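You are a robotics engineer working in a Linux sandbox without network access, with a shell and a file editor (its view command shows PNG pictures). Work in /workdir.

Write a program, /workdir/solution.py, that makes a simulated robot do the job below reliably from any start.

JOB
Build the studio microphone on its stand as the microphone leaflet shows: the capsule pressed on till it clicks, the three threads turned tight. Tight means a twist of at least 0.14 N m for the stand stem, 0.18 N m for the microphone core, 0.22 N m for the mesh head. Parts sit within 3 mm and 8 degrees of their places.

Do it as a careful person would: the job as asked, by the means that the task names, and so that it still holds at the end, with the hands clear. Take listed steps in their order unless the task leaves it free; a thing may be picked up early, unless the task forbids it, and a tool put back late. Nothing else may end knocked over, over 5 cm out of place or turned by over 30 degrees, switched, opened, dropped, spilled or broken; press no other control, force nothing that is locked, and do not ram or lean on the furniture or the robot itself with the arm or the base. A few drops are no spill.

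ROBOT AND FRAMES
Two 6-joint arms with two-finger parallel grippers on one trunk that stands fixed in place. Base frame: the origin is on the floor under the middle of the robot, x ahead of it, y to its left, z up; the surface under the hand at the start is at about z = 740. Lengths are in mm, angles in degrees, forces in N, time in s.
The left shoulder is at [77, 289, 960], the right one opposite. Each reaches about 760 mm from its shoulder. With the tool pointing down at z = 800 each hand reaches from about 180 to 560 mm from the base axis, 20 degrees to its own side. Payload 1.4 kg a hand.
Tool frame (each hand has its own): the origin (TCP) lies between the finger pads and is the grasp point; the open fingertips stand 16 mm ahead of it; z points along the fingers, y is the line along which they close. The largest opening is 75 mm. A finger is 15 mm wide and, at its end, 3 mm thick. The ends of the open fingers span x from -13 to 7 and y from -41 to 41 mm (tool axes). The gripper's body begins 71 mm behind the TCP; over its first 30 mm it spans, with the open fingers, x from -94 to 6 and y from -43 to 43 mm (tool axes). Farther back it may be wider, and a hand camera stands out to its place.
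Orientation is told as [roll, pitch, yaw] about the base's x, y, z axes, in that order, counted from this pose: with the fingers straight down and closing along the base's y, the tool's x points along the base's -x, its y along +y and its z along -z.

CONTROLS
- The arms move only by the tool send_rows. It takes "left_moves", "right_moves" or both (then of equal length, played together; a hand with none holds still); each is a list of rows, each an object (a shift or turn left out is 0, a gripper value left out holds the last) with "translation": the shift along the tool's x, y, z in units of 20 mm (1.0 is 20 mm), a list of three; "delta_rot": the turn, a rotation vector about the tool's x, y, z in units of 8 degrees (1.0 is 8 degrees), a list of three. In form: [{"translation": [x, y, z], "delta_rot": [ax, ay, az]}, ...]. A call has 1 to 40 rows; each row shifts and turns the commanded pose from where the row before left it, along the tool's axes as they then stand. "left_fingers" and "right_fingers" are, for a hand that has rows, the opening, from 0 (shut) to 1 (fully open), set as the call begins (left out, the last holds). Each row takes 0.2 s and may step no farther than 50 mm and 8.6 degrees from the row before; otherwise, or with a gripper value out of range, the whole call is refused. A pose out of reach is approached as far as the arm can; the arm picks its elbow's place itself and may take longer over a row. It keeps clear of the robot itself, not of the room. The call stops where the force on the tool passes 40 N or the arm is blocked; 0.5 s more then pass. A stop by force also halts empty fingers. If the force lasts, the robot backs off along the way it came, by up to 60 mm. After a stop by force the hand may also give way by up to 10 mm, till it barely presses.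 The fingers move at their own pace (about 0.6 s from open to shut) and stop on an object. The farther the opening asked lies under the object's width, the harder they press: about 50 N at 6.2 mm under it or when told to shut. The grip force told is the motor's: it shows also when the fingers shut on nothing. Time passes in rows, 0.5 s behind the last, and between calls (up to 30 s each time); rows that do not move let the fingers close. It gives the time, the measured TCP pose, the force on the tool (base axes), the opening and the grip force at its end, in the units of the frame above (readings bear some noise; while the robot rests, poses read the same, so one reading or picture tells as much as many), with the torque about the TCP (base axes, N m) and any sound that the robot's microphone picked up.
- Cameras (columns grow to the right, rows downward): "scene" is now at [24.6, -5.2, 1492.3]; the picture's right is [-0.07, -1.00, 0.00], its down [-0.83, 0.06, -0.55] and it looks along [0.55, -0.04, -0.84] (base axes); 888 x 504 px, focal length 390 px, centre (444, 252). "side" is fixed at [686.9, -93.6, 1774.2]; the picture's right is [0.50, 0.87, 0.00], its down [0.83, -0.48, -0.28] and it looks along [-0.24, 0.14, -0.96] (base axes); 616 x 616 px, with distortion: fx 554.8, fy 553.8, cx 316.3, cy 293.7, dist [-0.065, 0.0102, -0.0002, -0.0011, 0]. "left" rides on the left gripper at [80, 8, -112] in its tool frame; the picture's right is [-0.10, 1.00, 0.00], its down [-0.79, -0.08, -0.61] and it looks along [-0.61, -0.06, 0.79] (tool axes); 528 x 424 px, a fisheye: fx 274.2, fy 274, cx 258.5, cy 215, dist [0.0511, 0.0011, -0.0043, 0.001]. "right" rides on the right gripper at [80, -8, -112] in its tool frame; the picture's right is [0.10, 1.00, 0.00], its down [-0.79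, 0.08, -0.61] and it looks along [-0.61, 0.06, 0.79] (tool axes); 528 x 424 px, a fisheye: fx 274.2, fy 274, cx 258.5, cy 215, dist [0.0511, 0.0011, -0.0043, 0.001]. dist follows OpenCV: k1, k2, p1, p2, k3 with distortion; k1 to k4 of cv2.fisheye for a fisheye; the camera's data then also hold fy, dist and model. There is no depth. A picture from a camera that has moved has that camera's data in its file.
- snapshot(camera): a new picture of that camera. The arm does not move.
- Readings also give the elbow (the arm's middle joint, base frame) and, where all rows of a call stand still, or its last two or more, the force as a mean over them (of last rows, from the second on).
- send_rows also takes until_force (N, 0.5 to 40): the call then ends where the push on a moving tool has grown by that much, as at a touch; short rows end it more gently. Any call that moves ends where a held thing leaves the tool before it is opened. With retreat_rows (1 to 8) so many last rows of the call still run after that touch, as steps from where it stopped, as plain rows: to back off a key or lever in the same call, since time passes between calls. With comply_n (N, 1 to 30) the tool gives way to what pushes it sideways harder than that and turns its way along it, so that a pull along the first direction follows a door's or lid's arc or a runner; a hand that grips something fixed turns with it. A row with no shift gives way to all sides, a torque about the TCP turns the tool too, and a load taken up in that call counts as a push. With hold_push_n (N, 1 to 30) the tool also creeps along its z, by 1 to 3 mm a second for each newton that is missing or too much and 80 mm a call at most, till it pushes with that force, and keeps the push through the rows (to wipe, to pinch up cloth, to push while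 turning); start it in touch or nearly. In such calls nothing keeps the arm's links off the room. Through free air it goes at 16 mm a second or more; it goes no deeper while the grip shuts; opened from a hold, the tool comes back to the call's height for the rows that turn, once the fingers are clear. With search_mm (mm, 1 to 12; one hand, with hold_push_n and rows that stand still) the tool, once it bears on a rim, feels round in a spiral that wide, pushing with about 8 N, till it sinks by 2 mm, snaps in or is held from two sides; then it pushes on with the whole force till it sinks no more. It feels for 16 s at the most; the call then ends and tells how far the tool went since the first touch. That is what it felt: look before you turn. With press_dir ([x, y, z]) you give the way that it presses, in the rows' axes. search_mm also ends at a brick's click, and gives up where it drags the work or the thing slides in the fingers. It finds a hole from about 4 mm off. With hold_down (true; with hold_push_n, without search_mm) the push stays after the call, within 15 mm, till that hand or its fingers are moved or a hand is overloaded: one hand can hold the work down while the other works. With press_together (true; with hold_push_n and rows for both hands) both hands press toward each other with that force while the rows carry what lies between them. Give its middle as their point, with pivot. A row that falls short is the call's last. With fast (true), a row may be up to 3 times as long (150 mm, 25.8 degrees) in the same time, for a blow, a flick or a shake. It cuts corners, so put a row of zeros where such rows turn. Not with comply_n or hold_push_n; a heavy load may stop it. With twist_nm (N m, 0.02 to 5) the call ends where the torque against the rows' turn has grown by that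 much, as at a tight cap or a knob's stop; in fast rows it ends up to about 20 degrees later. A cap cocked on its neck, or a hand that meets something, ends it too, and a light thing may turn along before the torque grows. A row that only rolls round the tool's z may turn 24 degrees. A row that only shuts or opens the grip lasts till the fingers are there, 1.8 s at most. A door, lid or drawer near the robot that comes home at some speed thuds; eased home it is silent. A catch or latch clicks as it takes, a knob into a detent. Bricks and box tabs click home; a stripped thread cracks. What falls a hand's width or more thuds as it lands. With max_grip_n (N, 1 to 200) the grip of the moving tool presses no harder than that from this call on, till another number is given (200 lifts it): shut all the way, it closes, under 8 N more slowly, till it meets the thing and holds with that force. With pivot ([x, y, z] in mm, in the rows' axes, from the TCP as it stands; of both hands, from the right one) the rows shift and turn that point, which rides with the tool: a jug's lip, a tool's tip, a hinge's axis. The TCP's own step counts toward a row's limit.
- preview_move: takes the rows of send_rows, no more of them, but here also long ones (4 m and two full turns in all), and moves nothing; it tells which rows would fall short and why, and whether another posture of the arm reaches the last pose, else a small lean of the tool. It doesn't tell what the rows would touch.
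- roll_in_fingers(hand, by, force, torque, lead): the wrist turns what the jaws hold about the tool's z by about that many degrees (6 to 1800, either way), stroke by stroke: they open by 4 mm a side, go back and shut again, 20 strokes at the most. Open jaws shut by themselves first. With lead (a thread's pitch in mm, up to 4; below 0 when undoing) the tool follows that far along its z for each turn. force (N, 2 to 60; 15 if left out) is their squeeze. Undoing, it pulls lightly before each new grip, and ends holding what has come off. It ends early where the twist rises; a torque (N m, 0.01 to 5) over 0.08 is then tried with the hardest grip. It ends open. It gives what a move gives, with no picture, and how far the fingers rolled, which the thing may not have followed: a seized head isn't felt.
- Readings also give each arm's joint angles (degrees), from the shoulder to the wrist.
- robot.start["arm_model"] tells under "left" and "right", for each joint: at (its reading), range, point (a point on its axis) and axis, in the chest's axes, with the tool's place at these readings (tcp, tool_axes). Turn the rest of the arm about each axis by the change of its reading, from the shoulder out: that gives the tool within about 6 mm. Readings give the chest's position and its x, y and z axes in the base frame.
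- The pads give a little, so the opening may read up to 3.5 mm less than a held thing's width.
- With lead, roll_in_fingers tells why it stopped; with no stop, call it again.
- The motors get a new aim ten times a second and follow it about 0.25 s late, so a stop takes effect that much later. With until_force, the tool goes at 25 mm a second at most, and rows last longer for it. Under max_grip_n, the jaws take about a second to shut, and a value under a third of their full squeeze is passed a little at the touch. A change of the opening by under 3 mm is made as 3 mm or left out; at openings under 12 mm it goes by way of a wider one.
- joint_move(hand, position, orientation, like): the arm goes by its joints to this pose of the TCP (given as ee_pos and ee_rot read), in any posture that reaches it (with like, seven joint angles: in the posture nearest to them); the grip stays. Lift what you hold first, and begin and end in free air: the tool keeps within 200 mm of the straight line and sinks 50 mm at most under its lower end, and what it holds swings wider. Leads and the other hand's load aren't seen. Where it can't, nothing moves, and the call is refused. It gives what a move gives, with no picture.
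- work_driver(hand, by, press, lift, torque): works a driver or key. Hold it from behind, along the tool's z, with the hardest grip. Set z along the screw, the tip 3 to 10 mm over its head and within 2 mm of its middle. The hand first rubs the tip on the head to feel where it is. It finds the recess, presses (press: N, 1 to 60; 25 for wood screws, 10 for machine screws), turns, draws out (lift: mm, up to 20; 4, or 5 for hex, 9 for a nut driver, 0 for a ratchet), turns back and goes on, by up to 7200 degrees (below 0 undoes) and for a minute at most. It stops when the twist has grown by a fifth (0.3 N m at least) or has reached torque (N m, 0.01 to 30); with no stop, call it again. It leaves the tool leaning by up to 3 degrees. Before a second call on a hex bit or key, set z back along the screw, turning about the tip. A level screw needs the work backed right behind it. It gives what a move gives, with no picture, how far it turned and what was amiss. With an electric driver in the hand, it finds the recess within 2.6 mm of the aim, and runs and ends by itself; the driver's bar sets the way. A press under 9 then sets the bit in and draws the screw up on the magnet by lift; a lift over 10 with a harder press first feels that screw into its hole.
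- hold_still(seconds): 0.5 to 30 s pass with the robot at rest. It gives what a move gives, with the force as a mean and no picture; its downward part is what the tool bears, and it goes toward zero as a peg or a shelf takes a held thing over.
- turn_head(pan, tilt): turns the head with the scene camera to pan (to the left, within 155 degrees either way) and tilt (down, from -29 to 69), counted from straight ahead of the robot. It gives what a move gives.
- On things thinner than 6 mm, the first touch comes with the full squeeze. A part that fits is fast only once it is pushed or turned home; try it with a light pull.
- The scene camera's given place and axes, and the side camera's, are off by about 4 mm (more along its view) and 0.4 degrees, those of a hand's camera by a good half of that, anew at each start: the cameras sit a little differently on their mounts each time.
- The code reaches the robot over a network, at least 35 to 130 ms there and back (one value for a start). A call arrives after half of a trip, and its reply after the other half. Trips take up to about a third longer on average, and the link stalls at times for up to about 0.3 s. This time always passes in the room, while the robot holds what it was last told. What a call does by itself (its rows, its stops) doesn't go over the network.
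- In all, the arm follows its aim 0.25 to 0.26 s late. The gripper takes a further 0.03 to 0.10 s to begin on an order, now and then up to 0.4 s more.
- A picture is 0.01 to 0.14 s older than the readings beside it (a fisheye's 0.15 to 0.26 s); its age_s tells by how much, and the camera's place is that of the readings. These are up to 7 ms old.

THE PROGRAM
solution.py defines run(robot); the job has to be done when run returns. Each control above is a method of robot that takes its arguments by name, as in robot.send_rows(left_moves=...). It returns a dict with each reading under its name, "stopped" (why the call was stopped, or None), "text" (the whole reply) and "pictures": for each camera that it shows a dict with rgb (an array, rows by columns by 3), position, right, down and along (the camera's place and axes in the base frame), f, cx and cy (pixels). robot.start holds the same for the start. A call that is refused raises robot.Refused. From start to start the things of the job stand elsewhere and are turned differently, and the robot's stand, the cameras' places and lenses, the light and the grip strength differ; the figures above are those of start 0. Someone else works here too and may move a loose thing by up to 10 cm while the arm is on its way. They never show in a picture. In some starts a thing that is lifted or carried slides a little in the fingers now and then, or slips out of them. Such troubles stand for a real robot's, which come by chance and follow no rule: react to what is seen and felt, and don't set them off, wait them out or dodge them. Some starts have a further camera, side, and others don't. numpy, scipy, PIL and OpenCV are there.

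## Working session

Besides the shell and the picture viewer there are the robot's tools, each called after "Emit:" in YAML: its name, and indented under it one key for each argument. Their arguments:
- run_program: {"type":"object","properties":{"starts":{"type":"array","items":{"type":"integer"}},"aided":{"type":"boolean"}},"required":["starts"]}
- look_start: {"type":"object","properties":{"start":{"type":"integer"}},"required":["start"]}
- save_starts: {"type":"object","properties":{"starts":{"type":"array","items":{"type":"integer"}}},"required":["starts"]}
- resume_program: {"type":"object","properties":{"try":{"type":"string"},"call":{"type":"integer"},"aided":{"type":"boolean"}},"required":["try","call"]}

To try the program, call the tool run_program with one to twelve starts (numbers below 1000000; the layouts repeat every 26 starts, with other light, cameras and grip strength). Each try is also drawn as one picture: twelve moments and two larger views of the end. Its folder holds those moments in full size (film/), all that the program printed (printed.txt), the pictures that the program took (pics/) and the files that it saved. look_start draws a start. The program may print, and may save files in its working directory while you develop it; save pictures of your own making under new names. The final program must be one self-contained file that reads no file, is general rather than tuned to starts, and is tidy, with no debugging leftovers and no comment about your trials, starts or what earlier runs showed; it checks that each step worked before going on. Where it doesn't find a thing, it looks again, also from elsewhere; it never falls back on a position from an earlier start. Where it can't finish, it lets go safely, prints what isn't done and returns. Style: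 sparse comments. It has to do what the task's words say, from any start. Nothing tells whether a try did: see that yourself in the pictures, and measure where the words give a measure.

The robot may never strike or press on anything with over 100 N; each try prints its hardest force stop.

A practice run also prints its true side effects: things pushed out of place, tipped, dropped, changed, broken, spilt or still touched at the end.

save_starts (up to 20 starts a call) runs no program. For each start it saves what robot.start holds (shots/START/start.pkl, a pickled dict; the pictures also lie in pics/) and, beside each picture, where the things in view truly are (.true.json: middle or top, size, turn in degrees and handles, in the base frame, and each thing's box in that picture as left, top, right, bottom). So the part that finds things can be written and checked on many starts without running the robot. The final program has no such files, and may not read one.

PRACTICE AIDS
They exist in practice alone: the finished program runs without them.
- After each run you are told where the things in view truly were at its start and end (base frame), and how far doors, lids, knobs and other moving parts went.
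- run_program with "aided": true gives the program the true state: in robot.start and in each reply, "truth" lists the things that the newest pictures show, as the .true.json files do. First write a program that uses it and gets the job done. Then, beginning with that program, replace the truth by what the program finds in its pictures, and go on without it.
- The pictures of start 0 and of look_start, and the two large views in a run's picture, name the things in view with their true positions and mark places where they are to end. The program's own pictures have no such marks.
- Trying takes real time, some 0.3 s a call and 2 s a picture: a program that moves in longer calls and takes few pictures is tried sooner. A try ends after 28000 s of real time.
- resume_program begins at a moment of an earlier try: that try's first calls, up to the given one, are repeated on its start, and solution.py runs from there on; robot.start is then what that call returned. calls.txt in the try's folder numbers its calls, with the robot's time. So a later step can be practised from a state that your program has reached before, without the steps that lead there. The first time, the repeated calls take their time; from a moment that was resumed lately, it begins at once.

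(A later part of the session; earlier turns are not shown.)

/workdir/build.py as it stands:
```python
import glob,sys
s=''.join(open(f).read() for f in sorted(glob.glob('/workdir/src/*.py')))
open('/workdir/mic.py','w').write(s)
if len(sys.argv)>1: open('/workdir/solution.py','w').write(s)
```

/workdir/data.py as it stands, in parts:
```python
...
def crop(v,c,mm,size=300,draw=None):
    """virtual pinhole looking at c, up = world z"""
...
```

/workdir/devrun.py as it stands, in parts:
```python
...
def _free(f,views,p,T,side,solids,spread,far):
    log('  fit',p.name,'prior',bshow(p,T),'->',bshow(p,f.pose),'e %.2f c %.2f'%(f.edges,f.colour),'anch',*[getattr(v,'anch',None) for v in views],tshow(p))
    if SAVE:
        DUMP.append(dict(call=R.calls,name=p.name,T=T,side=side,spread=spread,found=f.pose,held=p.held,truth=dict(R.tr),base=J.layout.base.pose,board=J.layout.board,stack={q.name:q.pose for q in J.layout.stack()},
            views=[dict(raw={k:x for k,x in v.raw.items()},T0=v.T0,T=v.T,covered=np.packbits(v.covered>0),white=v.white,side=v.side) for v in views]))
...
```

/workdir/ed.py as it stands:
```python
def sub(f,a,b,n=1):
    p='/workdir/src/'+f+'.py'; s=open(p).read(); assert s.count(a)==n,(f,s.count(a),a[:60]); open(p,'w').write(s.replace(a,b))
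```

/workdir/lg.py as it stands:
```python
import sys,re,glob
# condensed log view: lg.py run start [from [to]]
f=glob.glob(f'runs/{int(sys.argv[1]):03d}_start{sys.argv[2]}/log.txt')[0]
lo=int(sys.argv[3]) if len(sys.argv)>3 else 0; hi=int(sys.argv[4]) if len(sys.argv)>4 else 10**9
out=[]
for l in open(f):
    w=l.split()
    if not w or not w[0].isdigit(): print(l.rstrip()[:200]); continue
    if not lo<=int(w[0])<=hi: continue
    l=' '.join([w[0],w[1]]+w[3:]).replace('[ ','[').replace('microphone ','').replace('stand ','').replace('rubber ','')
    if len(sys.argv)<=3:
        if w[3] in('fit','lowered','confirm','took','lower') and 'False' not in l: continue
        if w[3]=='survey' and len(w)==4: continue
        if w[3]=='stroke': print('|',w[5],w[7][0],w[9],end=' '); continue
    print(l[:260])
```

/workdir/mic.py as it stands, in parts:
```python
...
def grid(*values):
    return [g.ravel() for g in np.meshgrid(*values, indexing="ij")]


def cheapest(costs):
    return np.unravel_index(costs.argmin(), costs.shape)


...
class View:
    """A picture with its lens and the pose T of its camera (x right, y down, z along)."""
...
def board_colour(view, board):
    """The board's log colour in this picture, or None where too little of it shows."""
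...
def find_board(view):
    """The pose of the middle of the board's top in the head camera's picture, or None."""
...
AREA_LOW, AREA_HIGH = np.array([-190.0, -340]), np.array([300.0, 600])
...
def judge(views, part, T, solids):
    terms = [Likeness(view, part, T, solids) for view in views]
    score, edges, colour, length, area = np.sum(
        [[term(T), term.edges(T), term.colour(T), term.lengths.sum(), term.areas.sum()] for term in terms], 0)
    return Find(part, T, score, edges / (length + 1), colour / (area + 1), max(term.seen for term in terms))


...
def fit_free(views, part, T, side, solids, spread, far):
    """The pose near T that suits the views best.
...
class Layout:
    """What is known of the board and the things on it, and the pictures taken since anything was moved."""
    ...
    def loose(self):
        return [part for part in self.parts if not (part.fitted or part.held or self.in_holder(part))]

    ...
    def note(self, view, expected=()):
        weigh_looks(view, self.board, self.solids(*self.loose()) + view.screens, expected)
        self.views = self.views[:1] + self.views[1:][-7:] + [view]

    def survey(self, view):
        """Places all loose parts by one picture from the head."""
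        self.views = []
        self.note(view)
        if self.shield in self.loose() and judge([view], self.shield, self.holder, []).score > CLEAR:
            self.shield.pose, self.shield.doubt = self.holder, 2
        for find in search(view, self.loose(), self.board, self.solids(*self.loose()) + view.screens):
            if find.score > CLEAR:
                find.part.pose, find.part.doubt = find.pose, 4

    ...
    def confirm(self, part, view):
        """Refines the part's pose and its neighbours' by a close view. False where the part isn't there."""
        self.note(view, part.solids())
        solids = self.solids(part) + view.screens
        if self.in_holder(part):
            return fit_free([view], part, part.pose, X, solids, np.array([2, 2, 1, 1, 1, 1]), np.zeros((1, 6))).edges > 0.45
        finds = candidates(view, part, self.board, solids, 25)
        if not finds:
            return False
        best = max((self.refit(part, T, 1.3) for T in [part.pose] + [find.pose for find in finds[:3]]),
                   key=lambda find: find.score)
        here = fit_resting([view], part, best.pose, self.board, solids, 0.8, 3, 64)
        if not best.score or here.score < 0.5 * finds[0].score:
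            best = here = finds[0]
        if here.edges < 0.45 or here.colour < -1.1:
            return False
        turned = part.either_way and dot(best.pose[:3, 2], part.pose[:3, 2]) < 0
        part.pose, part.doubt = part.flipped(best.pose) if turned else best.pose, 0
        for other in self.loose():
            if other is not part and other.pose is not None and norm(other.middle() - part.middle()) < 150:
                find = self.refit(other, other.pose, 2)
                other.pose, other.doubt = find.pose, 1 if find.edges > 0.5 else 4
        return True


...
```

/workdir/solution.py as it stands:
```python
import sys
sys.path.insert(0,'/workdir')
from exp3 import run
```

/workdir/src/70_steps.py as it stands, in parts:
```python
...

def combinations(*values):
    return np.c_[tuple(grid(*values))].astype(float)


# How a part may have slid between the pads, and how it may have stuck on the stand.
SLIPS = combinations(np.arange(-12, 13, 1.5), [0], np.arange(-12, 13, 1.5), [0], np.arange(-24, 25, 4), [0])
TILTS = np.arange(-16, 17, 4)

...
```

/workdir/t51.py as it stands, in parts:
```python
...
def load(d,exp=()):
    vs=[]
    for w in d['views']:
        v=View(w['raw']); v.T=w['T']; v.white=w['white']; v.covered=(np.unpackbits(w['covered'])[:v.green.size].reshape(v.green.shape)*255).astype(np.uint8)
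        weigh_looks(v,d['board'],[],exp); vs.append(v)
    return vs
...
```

```bash
cd /workdir; python3 - <<'E'
from ed import sub
sub('50_grasp','''            lever = abs(low + 8 - part.height / 2) * min(part.radius, 22) / 2000
''','''            lever = abs(low + 8 - part.height / 2) * min(part.radius, 22) / 2000 + np.isfinite(band.depth)
''')
E
python3 build.py; cat dev.py | head -60; cat > t56.py <<'E'
from dev import *
import glob,json,sys
from PIL import Image
def pic(f):
    d=json.load(open(f[:-4]+'.json')); d['rgb']=np.array(Image.open(f).convert('RGB')); return d
if __name__=='__main__':
  for run in sys.argv[1:]:
    fs=sorted(glob.glob('runs/%s/pics/*_scene.png'%run))[1:]
    v=View(pic(fs[0])); board=find_board(v); L=Layout(board); T=v.T; out=[]
    for f in fs[1:6]:
        v=View(pic(f)); v.T=T; v.white=board_colour(v,board); L.shield.pose=None; L.views=[]; L.note(v)
        j=judge([v],L.shield,L.holder,[]); out.append('%s s%.0f e%.2f c%.2f'%(f[-13:-10],j.score,j.edges,j.colour))
    print(run,out)
E
python3 t56.py 049_start6 049_start4 049_start9 049_start15 045_start5 045_start7 045_start11 045_start12 045_start14 045_start21 043_start1 043_start2 043_start4 043_start10 043_start23
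```

```text
import sys,pickle,time
sys.path.insert(0,'/workdir')
from mic import *
np.set_printoptions(precision=1,suppress=True,linewidth=200)
def truth(r):
    t=r.get('truth') or []
    if isinstance(t,dict): t=t['things']
    return {x['name']:x for x in t}
NAMES={'stand base':'microphone stand base','stand stem':'stand stem','rubber damper':'rubber damper','microphone core':'microphone core','sleeve':'microphone sleeve','trim ring':'trim ring','capsule':'microphone capsule','mesh head':'mesh head','pop shield':'pop shield'}
def truth_pose(part,t,sign=1,board=None):
    ax=about(Z,t['yaw']+90*sign)@about(Y,t['tilt'])@Z
    if board is not None and 5<t['tilt']<55:
        d=np.array(t['centre'][:2])-board[:2,3]; k=(BOARD_HALF-np.abs(d)).argmin()
        ax=np.sin(np.radians(t['tilt']))*np.eye(3)[k]*np.sign(d[k])+np.cos(np.radians(t['tilt']))*Z
    return part.around(np.array(t['centre'],float),ax)
def terr(part,T,t,off=0):
    """middle error, axis error (sign of heading unknown for lying parts)"""
    d=part.middle(T)-np.array(t['centre'])-off; a=T[:3,2]
    if t['tilt']<55: e=abs(angle_between(a*(np.sign(a[2]) if part.either_way else 1),Z)-t['tilt'])
    else:
        C=[about(Z,t['yaw']+90*s)@about(Y,t['tilt'])@Z for s in(1,-1)]
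        e=min(angle_between(a*sg,c) for c in C for sg in((1,-1) if part.either_way else (1,)))
    return d,e
049_start6 ['005 s335 e0.42 c0.87', '045 s365 e0.45 c0.91', '051 s355 e0.45 c0.86', '082 s-388 e0.18 c-1.37', '088 s-379 e0.19 c-1.38']
049_start4 ['005 s391 e0.52 c0.79', '047 s-28 e0.16 c0.17']
049_start9 ['005 s385 e0.53 c0.75', '050 s-687 e-0.06 c-1.96', '060 s-685 e-0.05 c-1.96', '070 s-687 e-0.06 c-1.96', '080 s-690 e-0.06 c-1.96']
049_start15 ['005 s393 e0.51 c0.73', '050 s-561 e0.09 c-1.57', '056 s-564 e0.09 c-1.57', '066 s-560 e0.09 c-1.57', '072 s-564 e0.08 c-1.57']
045_start5 ['005 s378 e0.49 c0.92', '206 s301 e0.40 c0.86', '259 s309 e0.40 c0.89', '397 s301 e0.40 c0.87', '472 s298 e0.40 c0.85']
045_start7 ['005 s327 e0.44 c0.95', '182 s271 e0.37 c0.92', '228 s275 e0.37 c0.91', '366 s269 e0.37 c0.88', '415 s270 e0.37 c0.91']
045_start11 ['005 s230 e0.34 c0.66', '185 s147 e0.26 c0.57', '307 s152 e0.25 c0.60', '446 s135 e0.25 c0.55', '496 s151 e0.25 c0.60']
045_start12 ['005 s323 e0.42 c0.80', '212 s246 e0.34 c0.73', '256 s239 e0.34 c0.71', '439 s245 e0.34 c0.74', '495 s245 e0.33 c0.75']
045_start14 ['005 s341 e0.44 c0.78', '181 s262 e0.34 c0.74', '237 s255 e0.34 c0.71', '423 s268 e0.34 c0.77', '475 s252 e0.34 c0.72']
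045_start21 ['005 s309 e0.40 c0.69', '212 s236 e0.33 c0.61', '259 s225 e0.32 c0.60', '431 s218 e0.32 c0.57', '490 s234 e0.33 c0.62']
043_start1 ['005 s373 e0.50 c0.85', '195 s310 e0.44 c0.76', '242 s308 e0.43 c0.77', '393 s311 e0.43 c0.79', '444 s300 e0.43 c0.74']
043_start2 ['005 s311 e0.43 c0.79', '207 s231 e0.34 c0.72', '276 s235 e0.34 c0.75', '296 s235 e0.34 c0.74', '437 s236 e0.33 c0.77']
043_start4 ['005 s399 e0.53 c0.81', '204 s311 e0.44 c0.71', '249 s302 e0.44 c0.67', '422 s315 e0.44 c0.73', '474 s312 e0.44 c0.72']
043_start10 ['005 s270 e0.35 c0.76', '196 s186 e0.27 c0.66', '241 s184 e0.28 c0.64', '391 s197 e0.28 c0.69', '442 s199 e0.28 c0.70']
043_start23 ['005 s399 e0.45 c0.89', '235 s343 e0.38 c0.89', '281 s356 e0.38 c0.94', '449 s333 e0.38 c0.84', '494 s336 e0.37 c0.88']
```

```bash
cd /workdir; sed -n 8,22p runs/049_start4/log.txt | cut -c1-200; ls runs/049_start4/pics | grep png | sed -n 12,24p | tr '\n' ' '; python3 - <<'E'
from PIL import Image
a=Image.open('runs/049_start4/pics/047_scene.png').crop((400,150,700,400)).resize((900,750),Image.LANCZOS); a.save('pics/a.png')
E
```

```text
  26   63   85 took pop shield w 13.2 lean 64.6 [89.4 -0.  53.8] F 30.4
  27   65   88 DROP at [ 536.3 -202.   791.4]
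  29   71   95   TROUBLE the pop shield slipped in the fingers < run pick fetch put_on fit
  29   71   95 PRINT Trouble with the pop shield: the pop shield slipped in the fingers.
  29   71   95 withdraw
  37   82  114 survey
  39   92  122   fit pop shield prior [ 115.6 -240.1  -14. ] tilt [0. 0.] -> [ 129.  -239.5  -10.3] tilt [ 4.7 -0.5] e 0.84 c 0.15 anch None TRUE [ 122.  -242.    -5.5] y-90 t5
  39   92  122 confirm pop shield True  err [-6.4  1.7 -8.5] 5deg TRUE [ 548. -212.  860.] y-90 t5
  39   92  122 plan pop shield right lean 80 w 14 [97.9  0.  30. ] cost 0.2 spin 0 askew 0 None
  41   98  128   fit pop shield prior [ 115.6 -240.1  -14. ] tilt [0. 0.] -> [ 133.8 -240.8   -7.8] tilt [-5.7 -2.1] e 0.99 c 0.00 anch [ 0.3  4.2 -7. ] TRUE [ 122.  -242.    -5.5] y-90 t5
  41   98  128 confirm pop shield True  err [-6.4  1.7 -8.5] 5deg TRUE [ 548. -212.  860.] y-90 t5
  46  111  138 took pop shield w 13.2 lean 80.0 [98.2  0.  30.2] F 30.1
  52  123  156   fit pop shield prior [ 1.2  0.9 34.5] tilt [0.1 0.1] -> [ 4.   1.2 34.8] tilt [ 1.2 -0.5] e 1.10 c 1.41 anch [ 0.  -0.2  0. ] [ 0.4 -0.3  0.5] TRUE [ 4.   1.  32.5] y-90 t1
  58  135  174   fit pop shield prior [-2.6 -0.4 18. ] tilt [-0.3  0.3] -> [-0.3  0.7 15.8] tilt [0.1 0.3] e 1.04 c 1.49 anch [-0.1  0.4 -0.2] [ 1.2 -0.2  0.5] TRUE [ 0.   1.  16.5] y-92 t1
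  63  143  186   fit pop shield prior [-2.  -0.1 20.7] tilt [0.1 0.1] -> [-1.8  1.2 20.9] tilt [-0.   0.3] e 1.06 c 1.59 anch [0.2 0.  0.6] [1. 0. 0.] TRUE [-1.   2.  20.5] y-92 t1
028_right.png 047_scene.png 050_right.png 053_right.png 066_right.png 067_left.png 074_right.png 075_left.png 080_right.png 081_left.png 093_right.png 094_left.png 100_right.png 
```

View /workdir/pics/a.png

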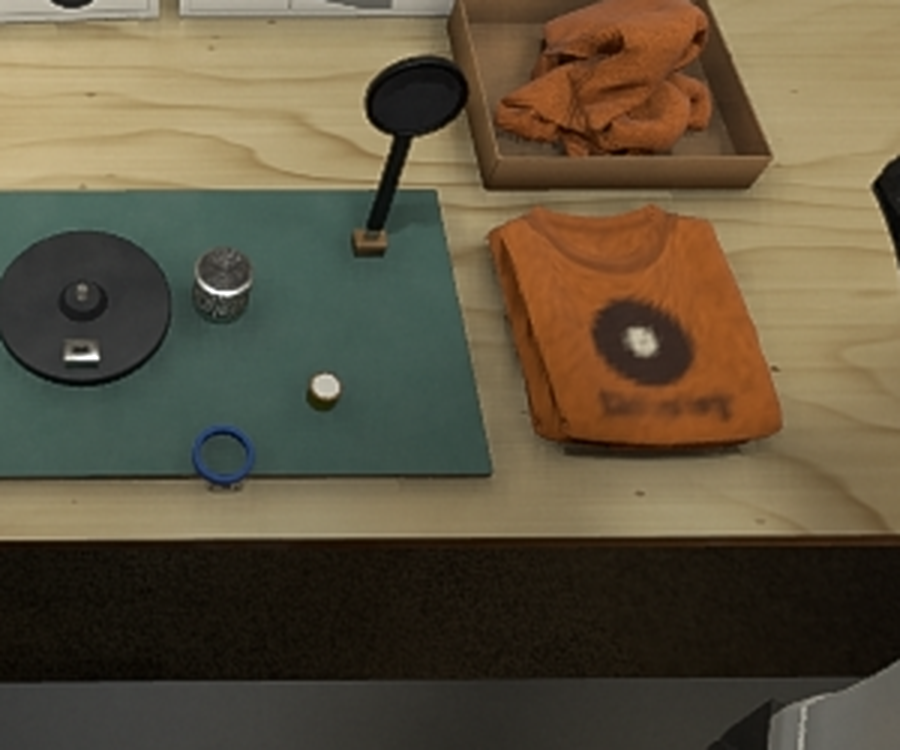

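```bash
cd /workdir; python3 - <<'E'
from ed import sub
sub('37_sight','''        if self.shield in self.loose() and judge([view], self.shield, self.holder, []).score > CLEAR:''','''        if self.shield in self.loose() and self.fit_in_holder(view, []).score > CLEAR:''')
sub('37_sight','''            return fit_free([view], part, part.pose, X, solids, np.array([2, 2, 1, 1, 1, 1]), np.zeros((1, 6))).edges > 0.45''','''            return self.fit_in_holder(view, solids).edges > 0.45''')
sub('37_sight','''    def survey(self, view):''','''    def fit_in_holder(self, view, solids):
        cocked = combinations([-8, 0, 8], [0], [0, 8], [0], [-5, 0, 5], [0])
        return fit_free([view], self.shield, self.holder, X, solids, np.array([2, 2, 2, 1, 2, 1]), cocked)

    def survey(self, view):''')
sub('70_steps','''

def combinations(*values):
    return np.c_[tuple(grid(*values))].astype(float)


''','')
sub('10_geometry','''def cheapest(costs):''','''def combinations(*values):
    return np.c_[tuple(grid(*values))].astype(float)


def cheapest(costs):''')
E
grep -n "np.c_\[tuple(grid" src/*.py; sed -n 10,20p src/70_steps.py
```

```text
src/10_geometry.py:129:    return np.c_[tuple(grid(*values))].astype(float)
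src/30_parts.py:32:        return carry(solid.T, np.c_[tuple(grid(*[np.linspace(-h, h, 2 + int(h / 12)) for h in solid.half]))])
src/30_parts.py:90:            points = self.ends[0] + np.c_[tuple(grid(*shares))] * size
src/35_room.py:31:    body = np.c_[tuple(grid(np.linspace(-94, 8, 4), np.linspace(-50, 50, 5), np.array([-56.0, -100, -160])))]
src/37_sight.py:192:    steps = np.c_[tuple(grid(*[np.linspace(-reach, reach, 41)] * 2))] @ axis_pose(focus, focus - view.eye)[:3, :2].T
src/37_sight.py:230:    spots = np.c_[tuple(grid(*[np.arange(a, b, 4) for a, b in zip(AREA_LOW, AREA_HIGH)]))]
AIMS = np.vstack([np.zeros(3), heading(np.arange(0, 360, 120.0))])
# The way in which a part feels for its entry, and how hard it presses (N) along it.
SPIRAL = np.r_[1, 2.5, np.linspace(4, 0, 22)][:, None] * heading(100.0 * np.arange(24))
SPIRAL[:, 2] = np.interp(np.arange(24), [0, 4], [3, -1.5])
TOUCH = np.interp(np.arange(24), [2, 6], [0, 1]) * (1 + 0.7 * (-1) ** np.arange(1, 25))
# How a part may have slid between the pads, and how it may have stuck on the stand.
SLIPS = combinations(np.arange(-12, 13, 1.5), [0], np.arange(-12, 13, 1.5), [0], np.arange(-24, 25, 4), [0])
TILTS = np.arange(-16, 17, 4)


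class Assembly(Bench):
```

```bash
cd /workdir; python3 - <<'E'
from ed import sub
sub('30_parts','np.c_[tuple(grid(*[np.linspace(-h, h, 2 + int(h / 12)) for h in solid.half]))]','combinations(*[np.linspace(-h, h, 2 + int(h / 12)) for h in solid.half])')
sub('30_parts','np.c_[tuple(grid(*shares))]','combinations(*shares)')
sub('35_room','np.c_[tuple(grid(np.linspace(-94, 8, 4), np.linspace(-50, 50, 5), np.array([-56.0, -100, -160])))]','combinations(np.linspace(-94, 8, 4), np.linspace(-50, 50, 5), [-56, -100, -160])')
sub('37_sight','np.c_[tuple(grid(*[np.linspace(-reach, reach, 41)] * 2))]','combinations(*[np.linspace(-reach, reach, 41)] * 2)')
sub('37_sight','np.c_[tuple(grid(*[np.arange(a, b, 4) for a, b in zip(AREA_LOW, AREA_HIGH)]))]','combinations(*[np.arange(a, b, 4) for a, b in zip(AREA_LOW, AREA_HIGH)])')
E
python3 build.py; sed -i 's/j=judge(\[v\],L.shield,L.holder,\[\])/j=L.fit_in_holder(v,[])/' t56.py; python3 t56.py 049_start6 049_start4 049_start9 049_start15 045_start11 043_start10
```

```text
049_start6 ['005 s754 e0.91 c1.10', '045 s752 e0.92 c1.19', '051 s769 e0.93 c1.21', '082 s65 e0.21 c0.78', '088 s-331 e0.21 c-1.30']
049_start4 ['005 s756 e0.93 c1.15', '047 s772 e0.97 c0.94']
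049_start9 ['005 s729 e0.92 c1.06', '050 s-565 e0.07 c-1.88', '060 s-567 e0.06 c-1.88', '070 s-574 e0.06 c-1.88', '080 s-569 e0.06 c-1.88']
049_start15 ['005 s822 e0.95 c1.17', '050 s-499 e0.12 c-1.51', '056 s-500 e0.12 c-1.51', '066 s-502 e0.12 c-1.52', '072 s-494 e0.10 c-1.49']
045_start11 ['005 s711 e0.90 c1.07', '185 s709 e0.89 c1.04', '307 s709 e0.88 c1.09', '446 s712 e0.89 c1.03', '496 s713 e0.88 c1.08']
043_start10 ['005 s743 e0.87 c1.03', '196 s732 e0.87 c1.04', '241 s720 e0.88 c1.01', '391 s755 e0.88 c1.08', '442 s739 e0.86 c1.17']
```

Emit:
run_program:
  starts: [5,9,6,15]
  aided: true

```text
start 5: the program ran to its end; ended at 102 s after 41 calls; force stops 0; side effects: none; picture: runs/050_start5/film.png
truly, at the start (base frame, mm): rubber damper middle [336.0, 171.0, 757.0], turned 116.0 degrees; microphone sleeve middle [646.0, 93.0, 761.0], turned 94.0 degrees; trim ring middle [385.0, -354.0, 756.0], turned -176.0 degrees; pop shield middle [542.0, -310.0, 852.0], turned -90.0 degrees; stand stem middle [380.0, -96.0, 764.0], turned -50.0 degrees; microphone core middle [483.0, -266.0, 772.0], turned 124.0 degrees; microphone capsule middle [424.0, -237.0, 762.0], turned 31.0 degrees; mesh head middle [571.0, -201.0, 775.0], turned -164.0 degrees; microphone stand base middle [480.0, -70.0, 768.0], turned -90.0 degrees; microphone work board middle [470.0, -70.0, 754.0], turned -90.0 degrees; folded orange t-shirt middle [463.0, -510.0, 771.0], turned -89.0 degrees; folded orange t-shirt middle [473.0, -506.0, 750.0], turned -91.0 degrees
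truly, at the end (base frame, mm): rubber damper middle [336.0, 171.0, 757.0], turned 116.0 degrees; microphone sleeve middle [646.0, 93.0, 761.0], turned 94.0 degrees; trim ring middle [385.0, -354.0, 756.0], turned -176.0 degrees; pop shield middle [604.0, -318.0, 757.0], turned -140.0 degrees; stand stem middle [380.0, -96.0, 764.0], turned -50.0 degrees; microphone core middle [486.0, -266.0, 772.0], turned 44.0 degrees; microphone capsule middle [424.0, -237.0, 762.0], turned 31.0 degrees; mesh head middle [571.0, -201.0, 775.0], turned -164.0 degrees; folded orange t-shirt middle [463.0, -510.0, 771.0], turned -89.0 degrees; folded orange t-shirt middle [473.0, -506.0, 750.0], turned -91.0 degrees; yellow block middle [515.0, 658.0, 752.0], turned -86.0 degrees; red block middle [593.0, 658.0, 765.0], turned -95.0 degrees
Trouble with the pop shield: the pop shield slipped in the fingers.
raw.items()},T0=v.T0,T=v.T,covered=np.packbits(v.covered>0),white=v.white,side=v.side) for v in views]))
                                    ^^^^^
AttributeError: 'View' object has no attribute 'raw'

start 9: the program ran to its end; ended at 94 s after 40 calls; force stops 0; side effects: none; picture: runs/050_start9/film.png
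truly, at the start (base frame, mm): rubber damper middle [431.0, 344.0, 757.0], turned 2.0 degrees; microphone sleeve middle [403.0, 181.0, 776.0], turned 84.0 degrees; trim ring middle [399.0, 8.0, 756.0], turned 44.0 degrees; pop shield middle [592.0, -160.0, 852.0], turned -90.0 degrees; stand stem middle [605.0, 393.0, 764.0], turned -176.0 degrees; microphone core middle [497.0, 378.0, 771.0], turned 175.0 degrees; microphone capsule middle [465.0, -84.0, 762.0], turned 39.0 degrees; mesh head middle [651.0, 192.0, 775.0], turned -177.0 degrees; microphone stand base middle [530.0, 80.0, 768.0], turned -90.0 degrees; microphone work board middle [520.0, 80.0, 754.0], turned -90.0 degrees
truly, at the end (base frame, mm): rubber damper middle [431.0, 344.0, 757.0], turned 2.0 degrees; microphone sleeve middle [403.0, 181.0, 776.0], turned 84.0 degrees; trim ring middle [399.0, 8.0, 756.0], turned 44.0 degrees; pop shield middle [635.0, -85.0, 759.0], turned -74.0 degrees; stand stem middle [605.0, 393.0, 764.0], turned -176.0 degrees; microphone core middle [497.0, 378.0, 771.0], turned 175.0 degrees; microphone capsule middle [465.0, -84.0, 762.0], turned 39.0 degrees; mesh head middle [651.0, 192.0, 775.0], turned -177.0 degrees; folded orange t-shirt middle [513.0, -360.0, 771.0], turned -89.0 degrees; folded orange t-shirt middle [523.0, -356.0, 750.0], turned -91.0 degrees; earplug case middle [530.0, -645.0, 749.0], turned -2.0 degrees
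Trouble with the pop shield: the pop shield slipped in the fingers.
raw.items()},T0=v.T0,T=v.T,covered=np.packbits(v.covered>0),white=v.white,side=v.side) for v in views]))
                                    ^^^^^
AttributeError: 'View' object has no attribute 'raw'

start 6: the program ran to its end; ended at 100 s after 41 calls; force stops 0; side effects: none; picture: runs/050_start6/film.png
truly, at the start (base frame, mm): rubber damper middle [497.0, 349.0, 753.0], turned -62.0 degrees; microphone sleeve middle [363.0, 290.0, 776.0], turned 0.0 degrees; trim ring middle [444.0, -242.0, 756.0], turned 157.0 degrees; pop shield middle [492.0, -210.0, 852.0], turned -90.0 degrees; stand stem middle [434.0, 253.0, 764.0], turned -90.0 degrees; microphone core middle [541.0, 205.0, 771.0], turned 80.0 degrees; microphone capsule middle [515.0, -136.0, 762.0], turned -27.0 degrees; mesh head middle [549.0, 7.0, 775.0], turned -93.0 degrees; microphone stand base middle [430.0, 30.0, 768.0], turned -90.0 degrees; microphone work board middle [420.0, 30.0, 754.0], turned -90.0 degrees
truly, at the end (base frame, mm): rubber damper middle [497.0, 349.0, 753.0], turned -62.0 degrees; microphone sleeve middle [363.0, 290.0, 776.0], turned 0.0 degrees; trim ring middle [444.0, -242.0, 756.0], turned 157.0 degrees; pop shield middle [508.0, -90.0, 756.0], turned -63.0 degrees; stand stem middle [434.0, 253.0, 764.0], turned -90.0 degrees; microphone core middle [541.0, 205.0, 771.0], turned 80.0 degrees; microphone capsule middle [515.0, -136.0, 762.0], turned -27.0 degrees; mesh head middle [549.0, 9.0, 775.0], turned -93.0 degrees; folded orange t-shirt middle [413.0, -410.0, 771.0], turned -89.0 degrees; folded orange t-shirt middle [423.0, -406.0, 750.0], turned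 -91.0 degrees; earplug case middle [430.0, -695.0, 749.0], turned -2.0 degrees; yellow block middle [465.0, 758.0, 752.0], turned -86.0 degrees; orange t-shirt middle [665.0, -456.0, 778.0], its own corners (two of the hem, then the upper outer ends) [[653.0, -475.0, 745.0], [662.0, -423.0, 746.0], [636.0, -367.0, 745.0], [726.0, -505.0, 745.0]], the middle of its top edge [658.0, -430.0, 813.0], 18% lying open
Trouble with the pop shield: the pop shield slipped in the fingers.
raw.items()},T0=v.T0,T=v.T,covered=np.packbits(v.covered>0),white=v.white,side=v.side) for v in views]))
                                    ^^^^^
AttributeError: 'View' object has no attribute 'raw'

start 15: the program ran to its end; ended at 105 s after 40 calls; force stops 0; side effects: none; picture: runs/050_start15/film.png
truly, at the start (base frame, mm): rubber damper middle [341.0, 101.0, 757.0], turned -59.0 degrees; microphone sleeve middle [644.0, 248.0, 761.0], turned -84.0 degrees; trim ring middle [329.0, -87.0, 754.0], turned -101.0 degrees; pop shield middle [542.0, -160.0, 852.0], turned -90.0 degrees; stand stem middle [460.0, 219.0, 764.0], turned 60.0 degrees; microphone core middle [320.0, 311.0, 766.0], turned -171.0 degrees; microphone capsule middle [589.0, -65.0, 762.0], turned -99.0 degrees; mesh head middle [473.0, -93.0, 775.0], turned 126.0 degrees; microphone stand base middle [480.0, 80.0, 768.0], turned -90.0 degrees; microphone work board middle [470.0, 80.0, 754.0], turned -90.0 degrees; folded orange t-shirt middle [463.0, -360.0, 771.0], turned -89.0 degrees; folded orange t-shirt middle [473.0, -356.0, 750.0], turned -91.0 degrees; earplug case middle [480.0, -645.0, 749.0], turned -2.0 degrees
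truly, at the end (base frame, mm): rubber damper middle [341.0, 101.0, 757.0], turned -59.0 degrees; microphone sleeve middle [644.0, 248.0, 761.0], turned -84.0 degrees; trim ring middle [329.0, -87.0, 754.0], turned -101.0 degrees; pop shield middle [650.0, -148.0, 752.0], turned -81.0 degrees; stand stem middle [460.0, 219.0, 764.0], turned 60.0 degrees; microphone core middle [322.0, 312.0, 766.0], turned -177.0 degrees; microphone capsule middle [589.0, -65.0, 762.0], turned -99.0 degrees; mesh head middle [473.0, -93.0, 775.0], turned 126.0 degrees; folded orange t-shirt middle [463.0, -360.0, 771.0], turned -89.0 degrees; folded orange t-shirt middle [473.0, -356.0, 750.0], turned -91.0 degrees; earplug case middle [480.0, -645.0, 749.0], turned -2.0 degrees
Trouble with the pop shield: the pop shield slipped in the fingers.
raw.items()},T0=v.T0,T=v.T,covered=np.packbits(v.covered>0),white=v.white,side=v.side) for v in views]))
                                    ^^^^^
AttributeError: 'View' object has no attribute 'raw'
```

```bash
cd /workdir; sed -i 's/^    if SAVE:$/    if SAVE and all(hasattr(v,"raw") for v in views):/' devrun.py; grep -n "if SAVE" devrun.py
```

```text
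60:    if SAVE and all(hasattr(v,"raw") for v in views):
93:        if SAVE: pickle.dump(DUMP,open('dump.pkl','wb'))
```

Emit:
run_program:
  starts: [5,9,6,15]
  aided: true

```text
start 5: the program ran to its end; ended at 345 s after 141 calls; force stops 0; side effects: none; picture: runs/051_start5/film.png
truly, at the start (base frame, mm): rubber damper middle [336.0, 171.0, 757.0], turned 116.0 degrees; microphone sleeve middle [646.0, 93.0, 761.0], turned 94.0 degrees; trim ring middle [385.0, -354.0, 756.0], turned -176.0 degrees; pop shield middle [542.0, -310.0, 852.0], turned -90.0 degrees; stand stem middle [380.0, -96.0, 764.0], turned -50.0 degrees; microphone core middle [483.0, -266.0, 772.0], turned 124.0 degrees; microphone capsule middle [424.0, -237.0, 762.0], turned 31.0 degrees; mesh head middle [571.0, -201.0, 775.0], turned -164.0 degrees; microphone stand base middle [480.0, -70.0, 768.0], turned -90.0 degrees; microphone work board middle [470.0, -70.0, 754.0], turned -90.0 degrees; folded orange t-shirt middle [463.0, -510.0, 771.0], turned -89.0 degrees; folded orange t-shirt middle [473.0, -506.0, 750.0], turned -91.0 degrees
truly, at the end (base frame, mm): rubber damper middle [336.0, 171.0, 757.0], turned 116.0 degrees; microphone sleeve middle [646.0, 93.0, 761.0], turned 94.0 degrees; trim ring middle [385.0, -354.0, 756.0], turned -176.0 degrees; pop shield middle [426.0, -70.0, 866.0], turned -89.0 degrees; stand stem middle [380.0, -96.0, 764.0], turned -50.0 degrees; microphone core middle [458.0, -272.0, 772.0], turned -171.0 degrees; microphone capsule middle [422.0, -237.0, 762.0], turned 30.0 degrees; mesh head middle [571.0, -201.0, 775.0], turned -164.0 degrees; folded orange t-shirt middle [463.0, -510.0, 771.0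], turned -89.0 degrees; folded orange t-shirt middle [473.0, -506.0, 750.0], turned -91.0 degrees; yellow block middle [515.0, 658.0, 752.0], turned -86.0 degrees; red block middle [593.0, 658.0, 765.0], turned -95.0 degrees
Trouble with the pop shield: the pop shield slipped in the fingers.

start 9: the program ran to its end; ended at 188 s after 74 calls; force stops 0; side effects: none; picture: runs/051_start9/film.png
truly, at the start (base frame, mm): rubber damper middle [431.0, 344.0, 757.0], turned 2.0 degrees; microphone sleeve middle [403.0, 181.0, 776.0], turned 84.0 degrees; trim ring middle [399.0, 8.0, 756.0], turned 44.0 degrees; pop shield middle [592.0, -160.0, 852.0], turned -90.0 degrees; stand stem middle [605.0, 393.0, 764.0], turned -176.0 degrees; microphone core middle [497.0, 378.0, 771.0], turned 175.0 degrees; microphone capsule middle [465.0, -84.0, 762.0], turned 39.0 degrees; mesh head middle [651.0, 192.0, 775.0], turned -177.0 degrees; microphone stand base middle [530.0, 80.0, 768.0], turned -90.0 degrees; microphone work board middle [520.0, 80.0, 754.0], turned -90.0 degrees
truly, at the end (base frame, mm): rubber damper middle [431.0, 344.0, 757.0], turned 2.0 degrees; microphone sleeve middle [403.0, 181.0, 776.0], turned 84.0 degrees; trim ring middle [399.0, 8.0, 756.0], turned 44.0 degrees; pop shield middle [636.0, -85.0, 759.0], turned -75.0 degrees; stand stem middle [605.0, 393.0, 764.0], turned -176.0 degrees; microphone core middle [497.0, 378.0, 771.0], turned 175.0 degrees; microphone capsule middle [465.0, -84.0, 762.0], turned 39.0 degrees; mesh head middle [651.0, 192.0, 775.0], turned -177.0 degrees; folded orange t-shirt middle [513.0, -360.0, 771.0], turned -89.0 degrees; folded orange t-shirt middle [523.0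, -356.0, 750.0], turned -91.0 degrees; microphone stand base middle [530.0, 80.0, 768.0], turned -90.0 degrees; microphone work board middle [520.0, 80.0, 754.0], turned -90.0 degrees; orange t-shirt middle [765.0, -406.0, 778.0], its own corners (two of the hem, then the upper outer ends) [[753.0, -425.0, 745.0], [762.0, -373.0, 746.0], [736.0, -317.0, 745.0], [826.0, -455.0, 745.0]], the middle of its top edge [758.0, -380.0, 813.0], 18% lying open; card tray middle [765.0, -395.0, 762.0], turned -90.0 degrees
Trouble with the pop shield: the pop shield slipped in the fingers.
Trouble with the pop shield: no grip on the pop shield leads to its place.
Trouble with the pop shield: no grip on the pop shield leads to its place.
Trouble with the pop shield: no grip on the pop shield leads to its place.
Trouble with the pop shield: no grip on the pop shield leads to its place.
Trouble with the pop shield: no grip on the pop shield leads to its place.
rkdir/devrun.py", line 35, in g
    r=f(*a,**k)
  File "/workdir/mic.py", line 2190, in fit
    raise Trouble("the %s could not be fitted" % part.name)
mic.Trouble: the pop shield could not be fitted

start 6: the program ran to its end; ended at 527 s after 210 calls; force stops 0; side effects: none; picture: runs/051_start6/film.png
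truly, at the start (base frame, mm): rubber damper middle [497.0, 349.0, 753.0], turned -62.0 degrees; microphone sleeve middle [363.0, 290.0, 776.0], turned 0.0 degrees; trim ring middle [444.0, -242.0, 756.0], turned 157.0 degrees; pop shield middle [492.0, -210.0, 852.0], turned -90.0 degrees; stand stem middle [434.0, 253.0, 764.0], turned -90.0 degrees; microphone core middle [541.0, 205.0, 771.0], turned 80.0 degrees; microphone capsule middle [515.0, -136.0, 762.0], turned -27.0 degrees; mesh head middle [549.0, 7.0, 775.0], turned -93.0 degrees; microphone stand base middle [430.0, 30.0, 768.0], turned -90.0 degrees; microphone work board middle [420.0, 30.0, 754.0], turned -90.0 degrees
truly, at the end (base frame, mm): rubber damper middle [497.0, 350.0, 752.0], turned -62.0 degrees; microphone sleeve middle [363.0, 290.0, 776.0], turned 0.0 degrees; trim ring middle [444.0, -242.0, 756.0], turned 158.0 degrees; pop shield middle [376.0, 30.0, 866.0], turned 91.0 degrees; stand stem middle [434.0, 253.0, 764.0], turned -90.0 degrees; microphone core middle [541.0, 205.0, 771.0], turned 80.0 degrees; microphone capsule middle [515.0, -136.0, 762.0], turned -26.0 degrees; mesh head middle [549.0, 7.0, 775.0], turned -93.0 degrees; folded orange t-shirt middle [413.0, -410.0, 771.0], turned -89.0 degrees; folded orange t-shirt middle [423.0, -406.0, 750.0], turned -91.0 degrees; earplug case middle [430.0, -695.0, 749.0], turned -2.0 degrees; yellow block middle [465.0, 758.0, 752.0], turned -86.0 degrees; orange t-shirt middle [665.0, -456.0, 778.0], its own corners (two of the hem, then the upper outer ends) [[653.0, -475.0, 745.0], [662.0, -423.0, 746.0], [636.0, -367.0, 745.0], [726.0, -505.0, 745.0]], the middle of its top edge [658.0, -430.0, 813.0], 18%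 lying open
Trouble with the pop shield: the pop shield slipped in the fingers.
Trouble with the pop shield: the pop shield is not on the stand.

start 15: the program ran to its end; ended at 268 s after 103 calls; force stops 0; side effects: none; picture: runs/051_start15/film.png
truly, at the start (base frame, mm): rubber damper middle [341.0, 101.0, 757.0], turned -59.0 degrees; microphone sleeve middle [644.0, 248.0, 761.0], turned -84.0 degrees; trim ring middle [329.0, -87.0, 754.0], turned -101.0 degrees; pop shield middle [542.0, -160.0, 852.0], turned -90.0 degrees; stand stem middle [460.0, 219.0, 764.0], turned 60.0 degrees; microphone core middle [320.0, 311.0, 766.0], turned -171.0 degrees; microphone capsule middle [589.0, -65.0, 762.0], turned -99.0 degrees; mesh head middle [473.0, -93.0, 775.0], turned 126.0 degrees; microphone stand base middle [480.0, 80.0, 768.0], turned -90.0 degrees; microphone work board middle [470.0, 80.0, 754.0], turned -90.0 degrees; folded orange t-shirt middle [463.0, -360.0, 771.0], turned -89.0 degrees; folded orange t-shirt middle [473.0, -356.0, 750.0], turned -91.0 degrees; earplug case middle [480.0, -645.0, 749.0], turned -2.0 degrees
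truly, at the end (base frame, mm): rubber damper middle [341.0, 101.0, 757.0], turned -59.0 degrees; microphone sleeve middle [644.0, 248.0, 761.0], turned -84.0 degrees; trim ring middle [329.0, -87.0, 754.0], turned -101.0 degrees; pop shield middle [633.0, -201.0, 753.0], turned 108.0 degrees; stand stem middle [460.0, 219.0, 764.0], turned 60.0 degrees; microphone core middle [322.0, 312.0, 766.0], turned -177.0 degrees; microphone capsule middle [589.0, -65.0, 762.0], turned -99.0 degrees; mesh head middle [473.0, -93.0, 775.0], turned 126.0 degrees; folded orange t-shirt middle [463.0, -360.0, 771.0], turned -89.0 degrees; folded orange t-shirt middle [473.0, -356.0, 750.0], turned -91.0 degrees; orange t-shirt middle [715.0, -406.0, 778.0], its own corners (two of the hem, then the upper outer ends) [[703.0, -425.0, 745.0], [712.0, -373.0, 746.0], [686.0, -317.0, 745.0], [776.0, -455.0, 745.0]], the middle of its top edge [708.0, -380.0, 813.0], 18% lying open; card tray middle [715.0, -395.0, 762.0], turned -90.0 degrees; microphone stand base middle [480.0, 80.0, 768.0], turned -90.0 degrees; microphone work board middle [470.0, 80.0, 754.0], turned -90.0 degrees
Trouble with the pop shield: the pop shield slipped in the fingers.
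Trouble with the pop shield: no grip on the pop shield leads to its place.
Trouble with the pop shield: no grip on the pop shield leads to its place.
Trouble with the pop shield: no grip on the pop shield leads to its place.
Trouble with the pop shield: no grip on the pop shield leads to its place.
Trouble with the pop shield: no grip on the pop shield leads to its place.
rkdir/devrun.py", line 35, in g
    r=f(*a,**k)
  File "/workdir/mic.py", line 2190, in fit
    raise Trouble("the %s could not be fitted" % part.name)
mic.Trouble: the pop shield could not be fitted
```

```bash
cd /workdir; for s in 6 9 15; do echo; python3 lg.py 051 $s | cut -c1-200 | sed -n 5,22p; done; grep -n "confirm pop" runs/051_start9/log.txt | head -2;  grep -n "confirm pop" runs/051_start15/log.txt | sed -n 3,6p
```

```text
32 85 TROUBLE the pop shield slipped in the fingers < run pick fetch put_on fit
32 85 PRINT Trouble with the pop shield: the pop shield slipped in the fingers.
32 85 withdraw
36 94 LEAD at park right [-0.2 0.9 -1.2 0.7 0.1 0.3]
42 107 plan pop shield right lean 85 w 14 [96.7 0. 23.8] cost 1.1 spin 0 askew 0 None
69 178 felt pop shield 1 [-1.3 1.8 -2.1] w 13.2
81 194 TROUBLE the pop shield is not on the < inspect seat_down fit
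81 194 PRINT Trouble with the pop shield: the pop shield is not on the stand.
81 194 withdraw
86 212 LEAD at park right [-0. -0.1 -1. 0.8 -0.3 -0.3]
94 224 TROUBLE the pop shield is not on the < inspect recover fit
99 236 survey shield:err [98.6 659.3 -2.5] 16deg
101 245 confirm pop shield False e-0.01 c-2.11 s-665 err [98.6 659.3 -2.5] 16deg TRUE [425. -23. 775.] y64 t100
104 250 survey shield:err [93.7 658.6 -2.1] 20deg
128 298 seek pop shield None
129 298 survey shield:err [90.2 658.1 -2.8] 17deg
153 373 seek pop shield err [-0.9 -5.3 4.7] 3deg
155 391 plan pop shield right lean 80 w 14 [72.7 0. 23.5] cost 0.4 spin 0 askew 0 None

32 81 TROUBLE the pop shield slipped in the fingers < run pick fetch put_on fit
32 81 PRINT Trouble with the pop shield: the pop shield slipped in the fingers.
32 81 withdraw
40 92 survey core:err [-10.6 -3.2 1.7] 19deg
42 104 TROUBLE no grip on the pop shield leads to its place < plan_move fetch put_on fit
42 104 PRINT Trouble with the pop shield: no grip on the pop shield leads to its place.
42 104 withdraw
48 113 survey core:err [-11.3 -3.3 2.5] 20deg
50 124 TROUBLE no grip on the pop shield leads to its place < plan_move fetch put_on fit
50 124 PRINT Trouble with the pop shield: no grip on the pop shield leads to its place.
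50 124 withdraw
56 134 survey core:err [-11.4 -3.5 2.6] 20deg
58 146 TROUBLE no grip on the pop shield leads to its place < plan_move fetch put_on fit
58 146 PRINT Trouble with the pop shield: no grip on the pop shield leads to its place.
58 146 withdraw
64 156 survey core:err [-10.4 -3.2 2.2] 20deg
66 167 TROUBLE no grip on the pop shield leads to its place < plan_move fetch put_on fit
66 167 PRINT Trouble with the pop shield: no grip on the pop shield leads to its place.

29 83 DROP at [526.8 -159.2 806.4]
31 89 TROUBLE the pop shield slipped in the fingers < run pick fetch put_on fit
31 89 PRINT Trouble with the pop shield: the pop shield slipped in the fingers.
31 89 withdraw
39 100 survey stem:err [-132.3 107.9 0.9] 20deg core:err [260.5 364.4 -2.7] 88deg
41 111 TROUBLE no grip on the pop shield leads to its place < plan_move fetch put_on fit
41 111 PRINT Trouble with the pop shield: no grip on the pop shield leads to its place.
41 111 withdraw
47 121 survey stem:err [-132. 107.9 0.9] 20deg core:err [260.1 364.8 -2.3] 88deg
49 130 confirm pop shield False err [-91.5 40.6 98.5] 95deg TRUE [633. -201. 753.] y108 t95
52 134 survey stem:err [242.5 -392.7 -6.4] 47deg
76 187 seek pop shield None
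77 187 survey stem:err [-131.9 107. 0.7] 20deg core:err [257.1 360.9 -2.1] 87deg
79 209 TROUBLE no grip on the pop shield leads to its place < plan_move fetch put_on fit
79 209 PRINT Trouble with the pop shield: no grip on the pop shield leads to its place.
79 209 withdraw
85 219 survey stem:err [-131.9 107.2 0.9] 20deg core:err [261.1 364.7 -5. ] 83deg
87 229 TROUBLE no grip on the pop shield leads to its place < plan_move fetch put_on fit
4:  19   50   84 confirm pop shield True  err [ 1.9  0.3 -0.5] 1deg TRUE [ 592. -160.  852.] y-90 t1
7:  22   56   91 confirm pop shield True  err [ 1.8  0.4 -0.5] 1deg TRUE [ 592. -160.  852.] y-90 t1
16:  41  111  147 confirm pop shield True e0.85 c1.20 s593 err [ 1.1 -1.2 -0.2] 1deg TRUE [ 633. -201.  753.] y108 t95
23:  49  130  170 confirm pop shield False  err [-91.5  40.6  98.5] 95deg TRUE [ 633. -201.  753.] y108 t95
29:  79  209  270 confirm pop shield True e0.85 c1.19 s597 err [ 1.5 -1.9 -0.2] 0deg TRUE [ 633. -201.  753.] y108 t95
35:  87  229  293 confirm pop shield True e0.88 c1.19 s614 err [ 1.3 -1.8 -0.2] 0deg TRUE [ 633. -201.  753.] y108 t95
```

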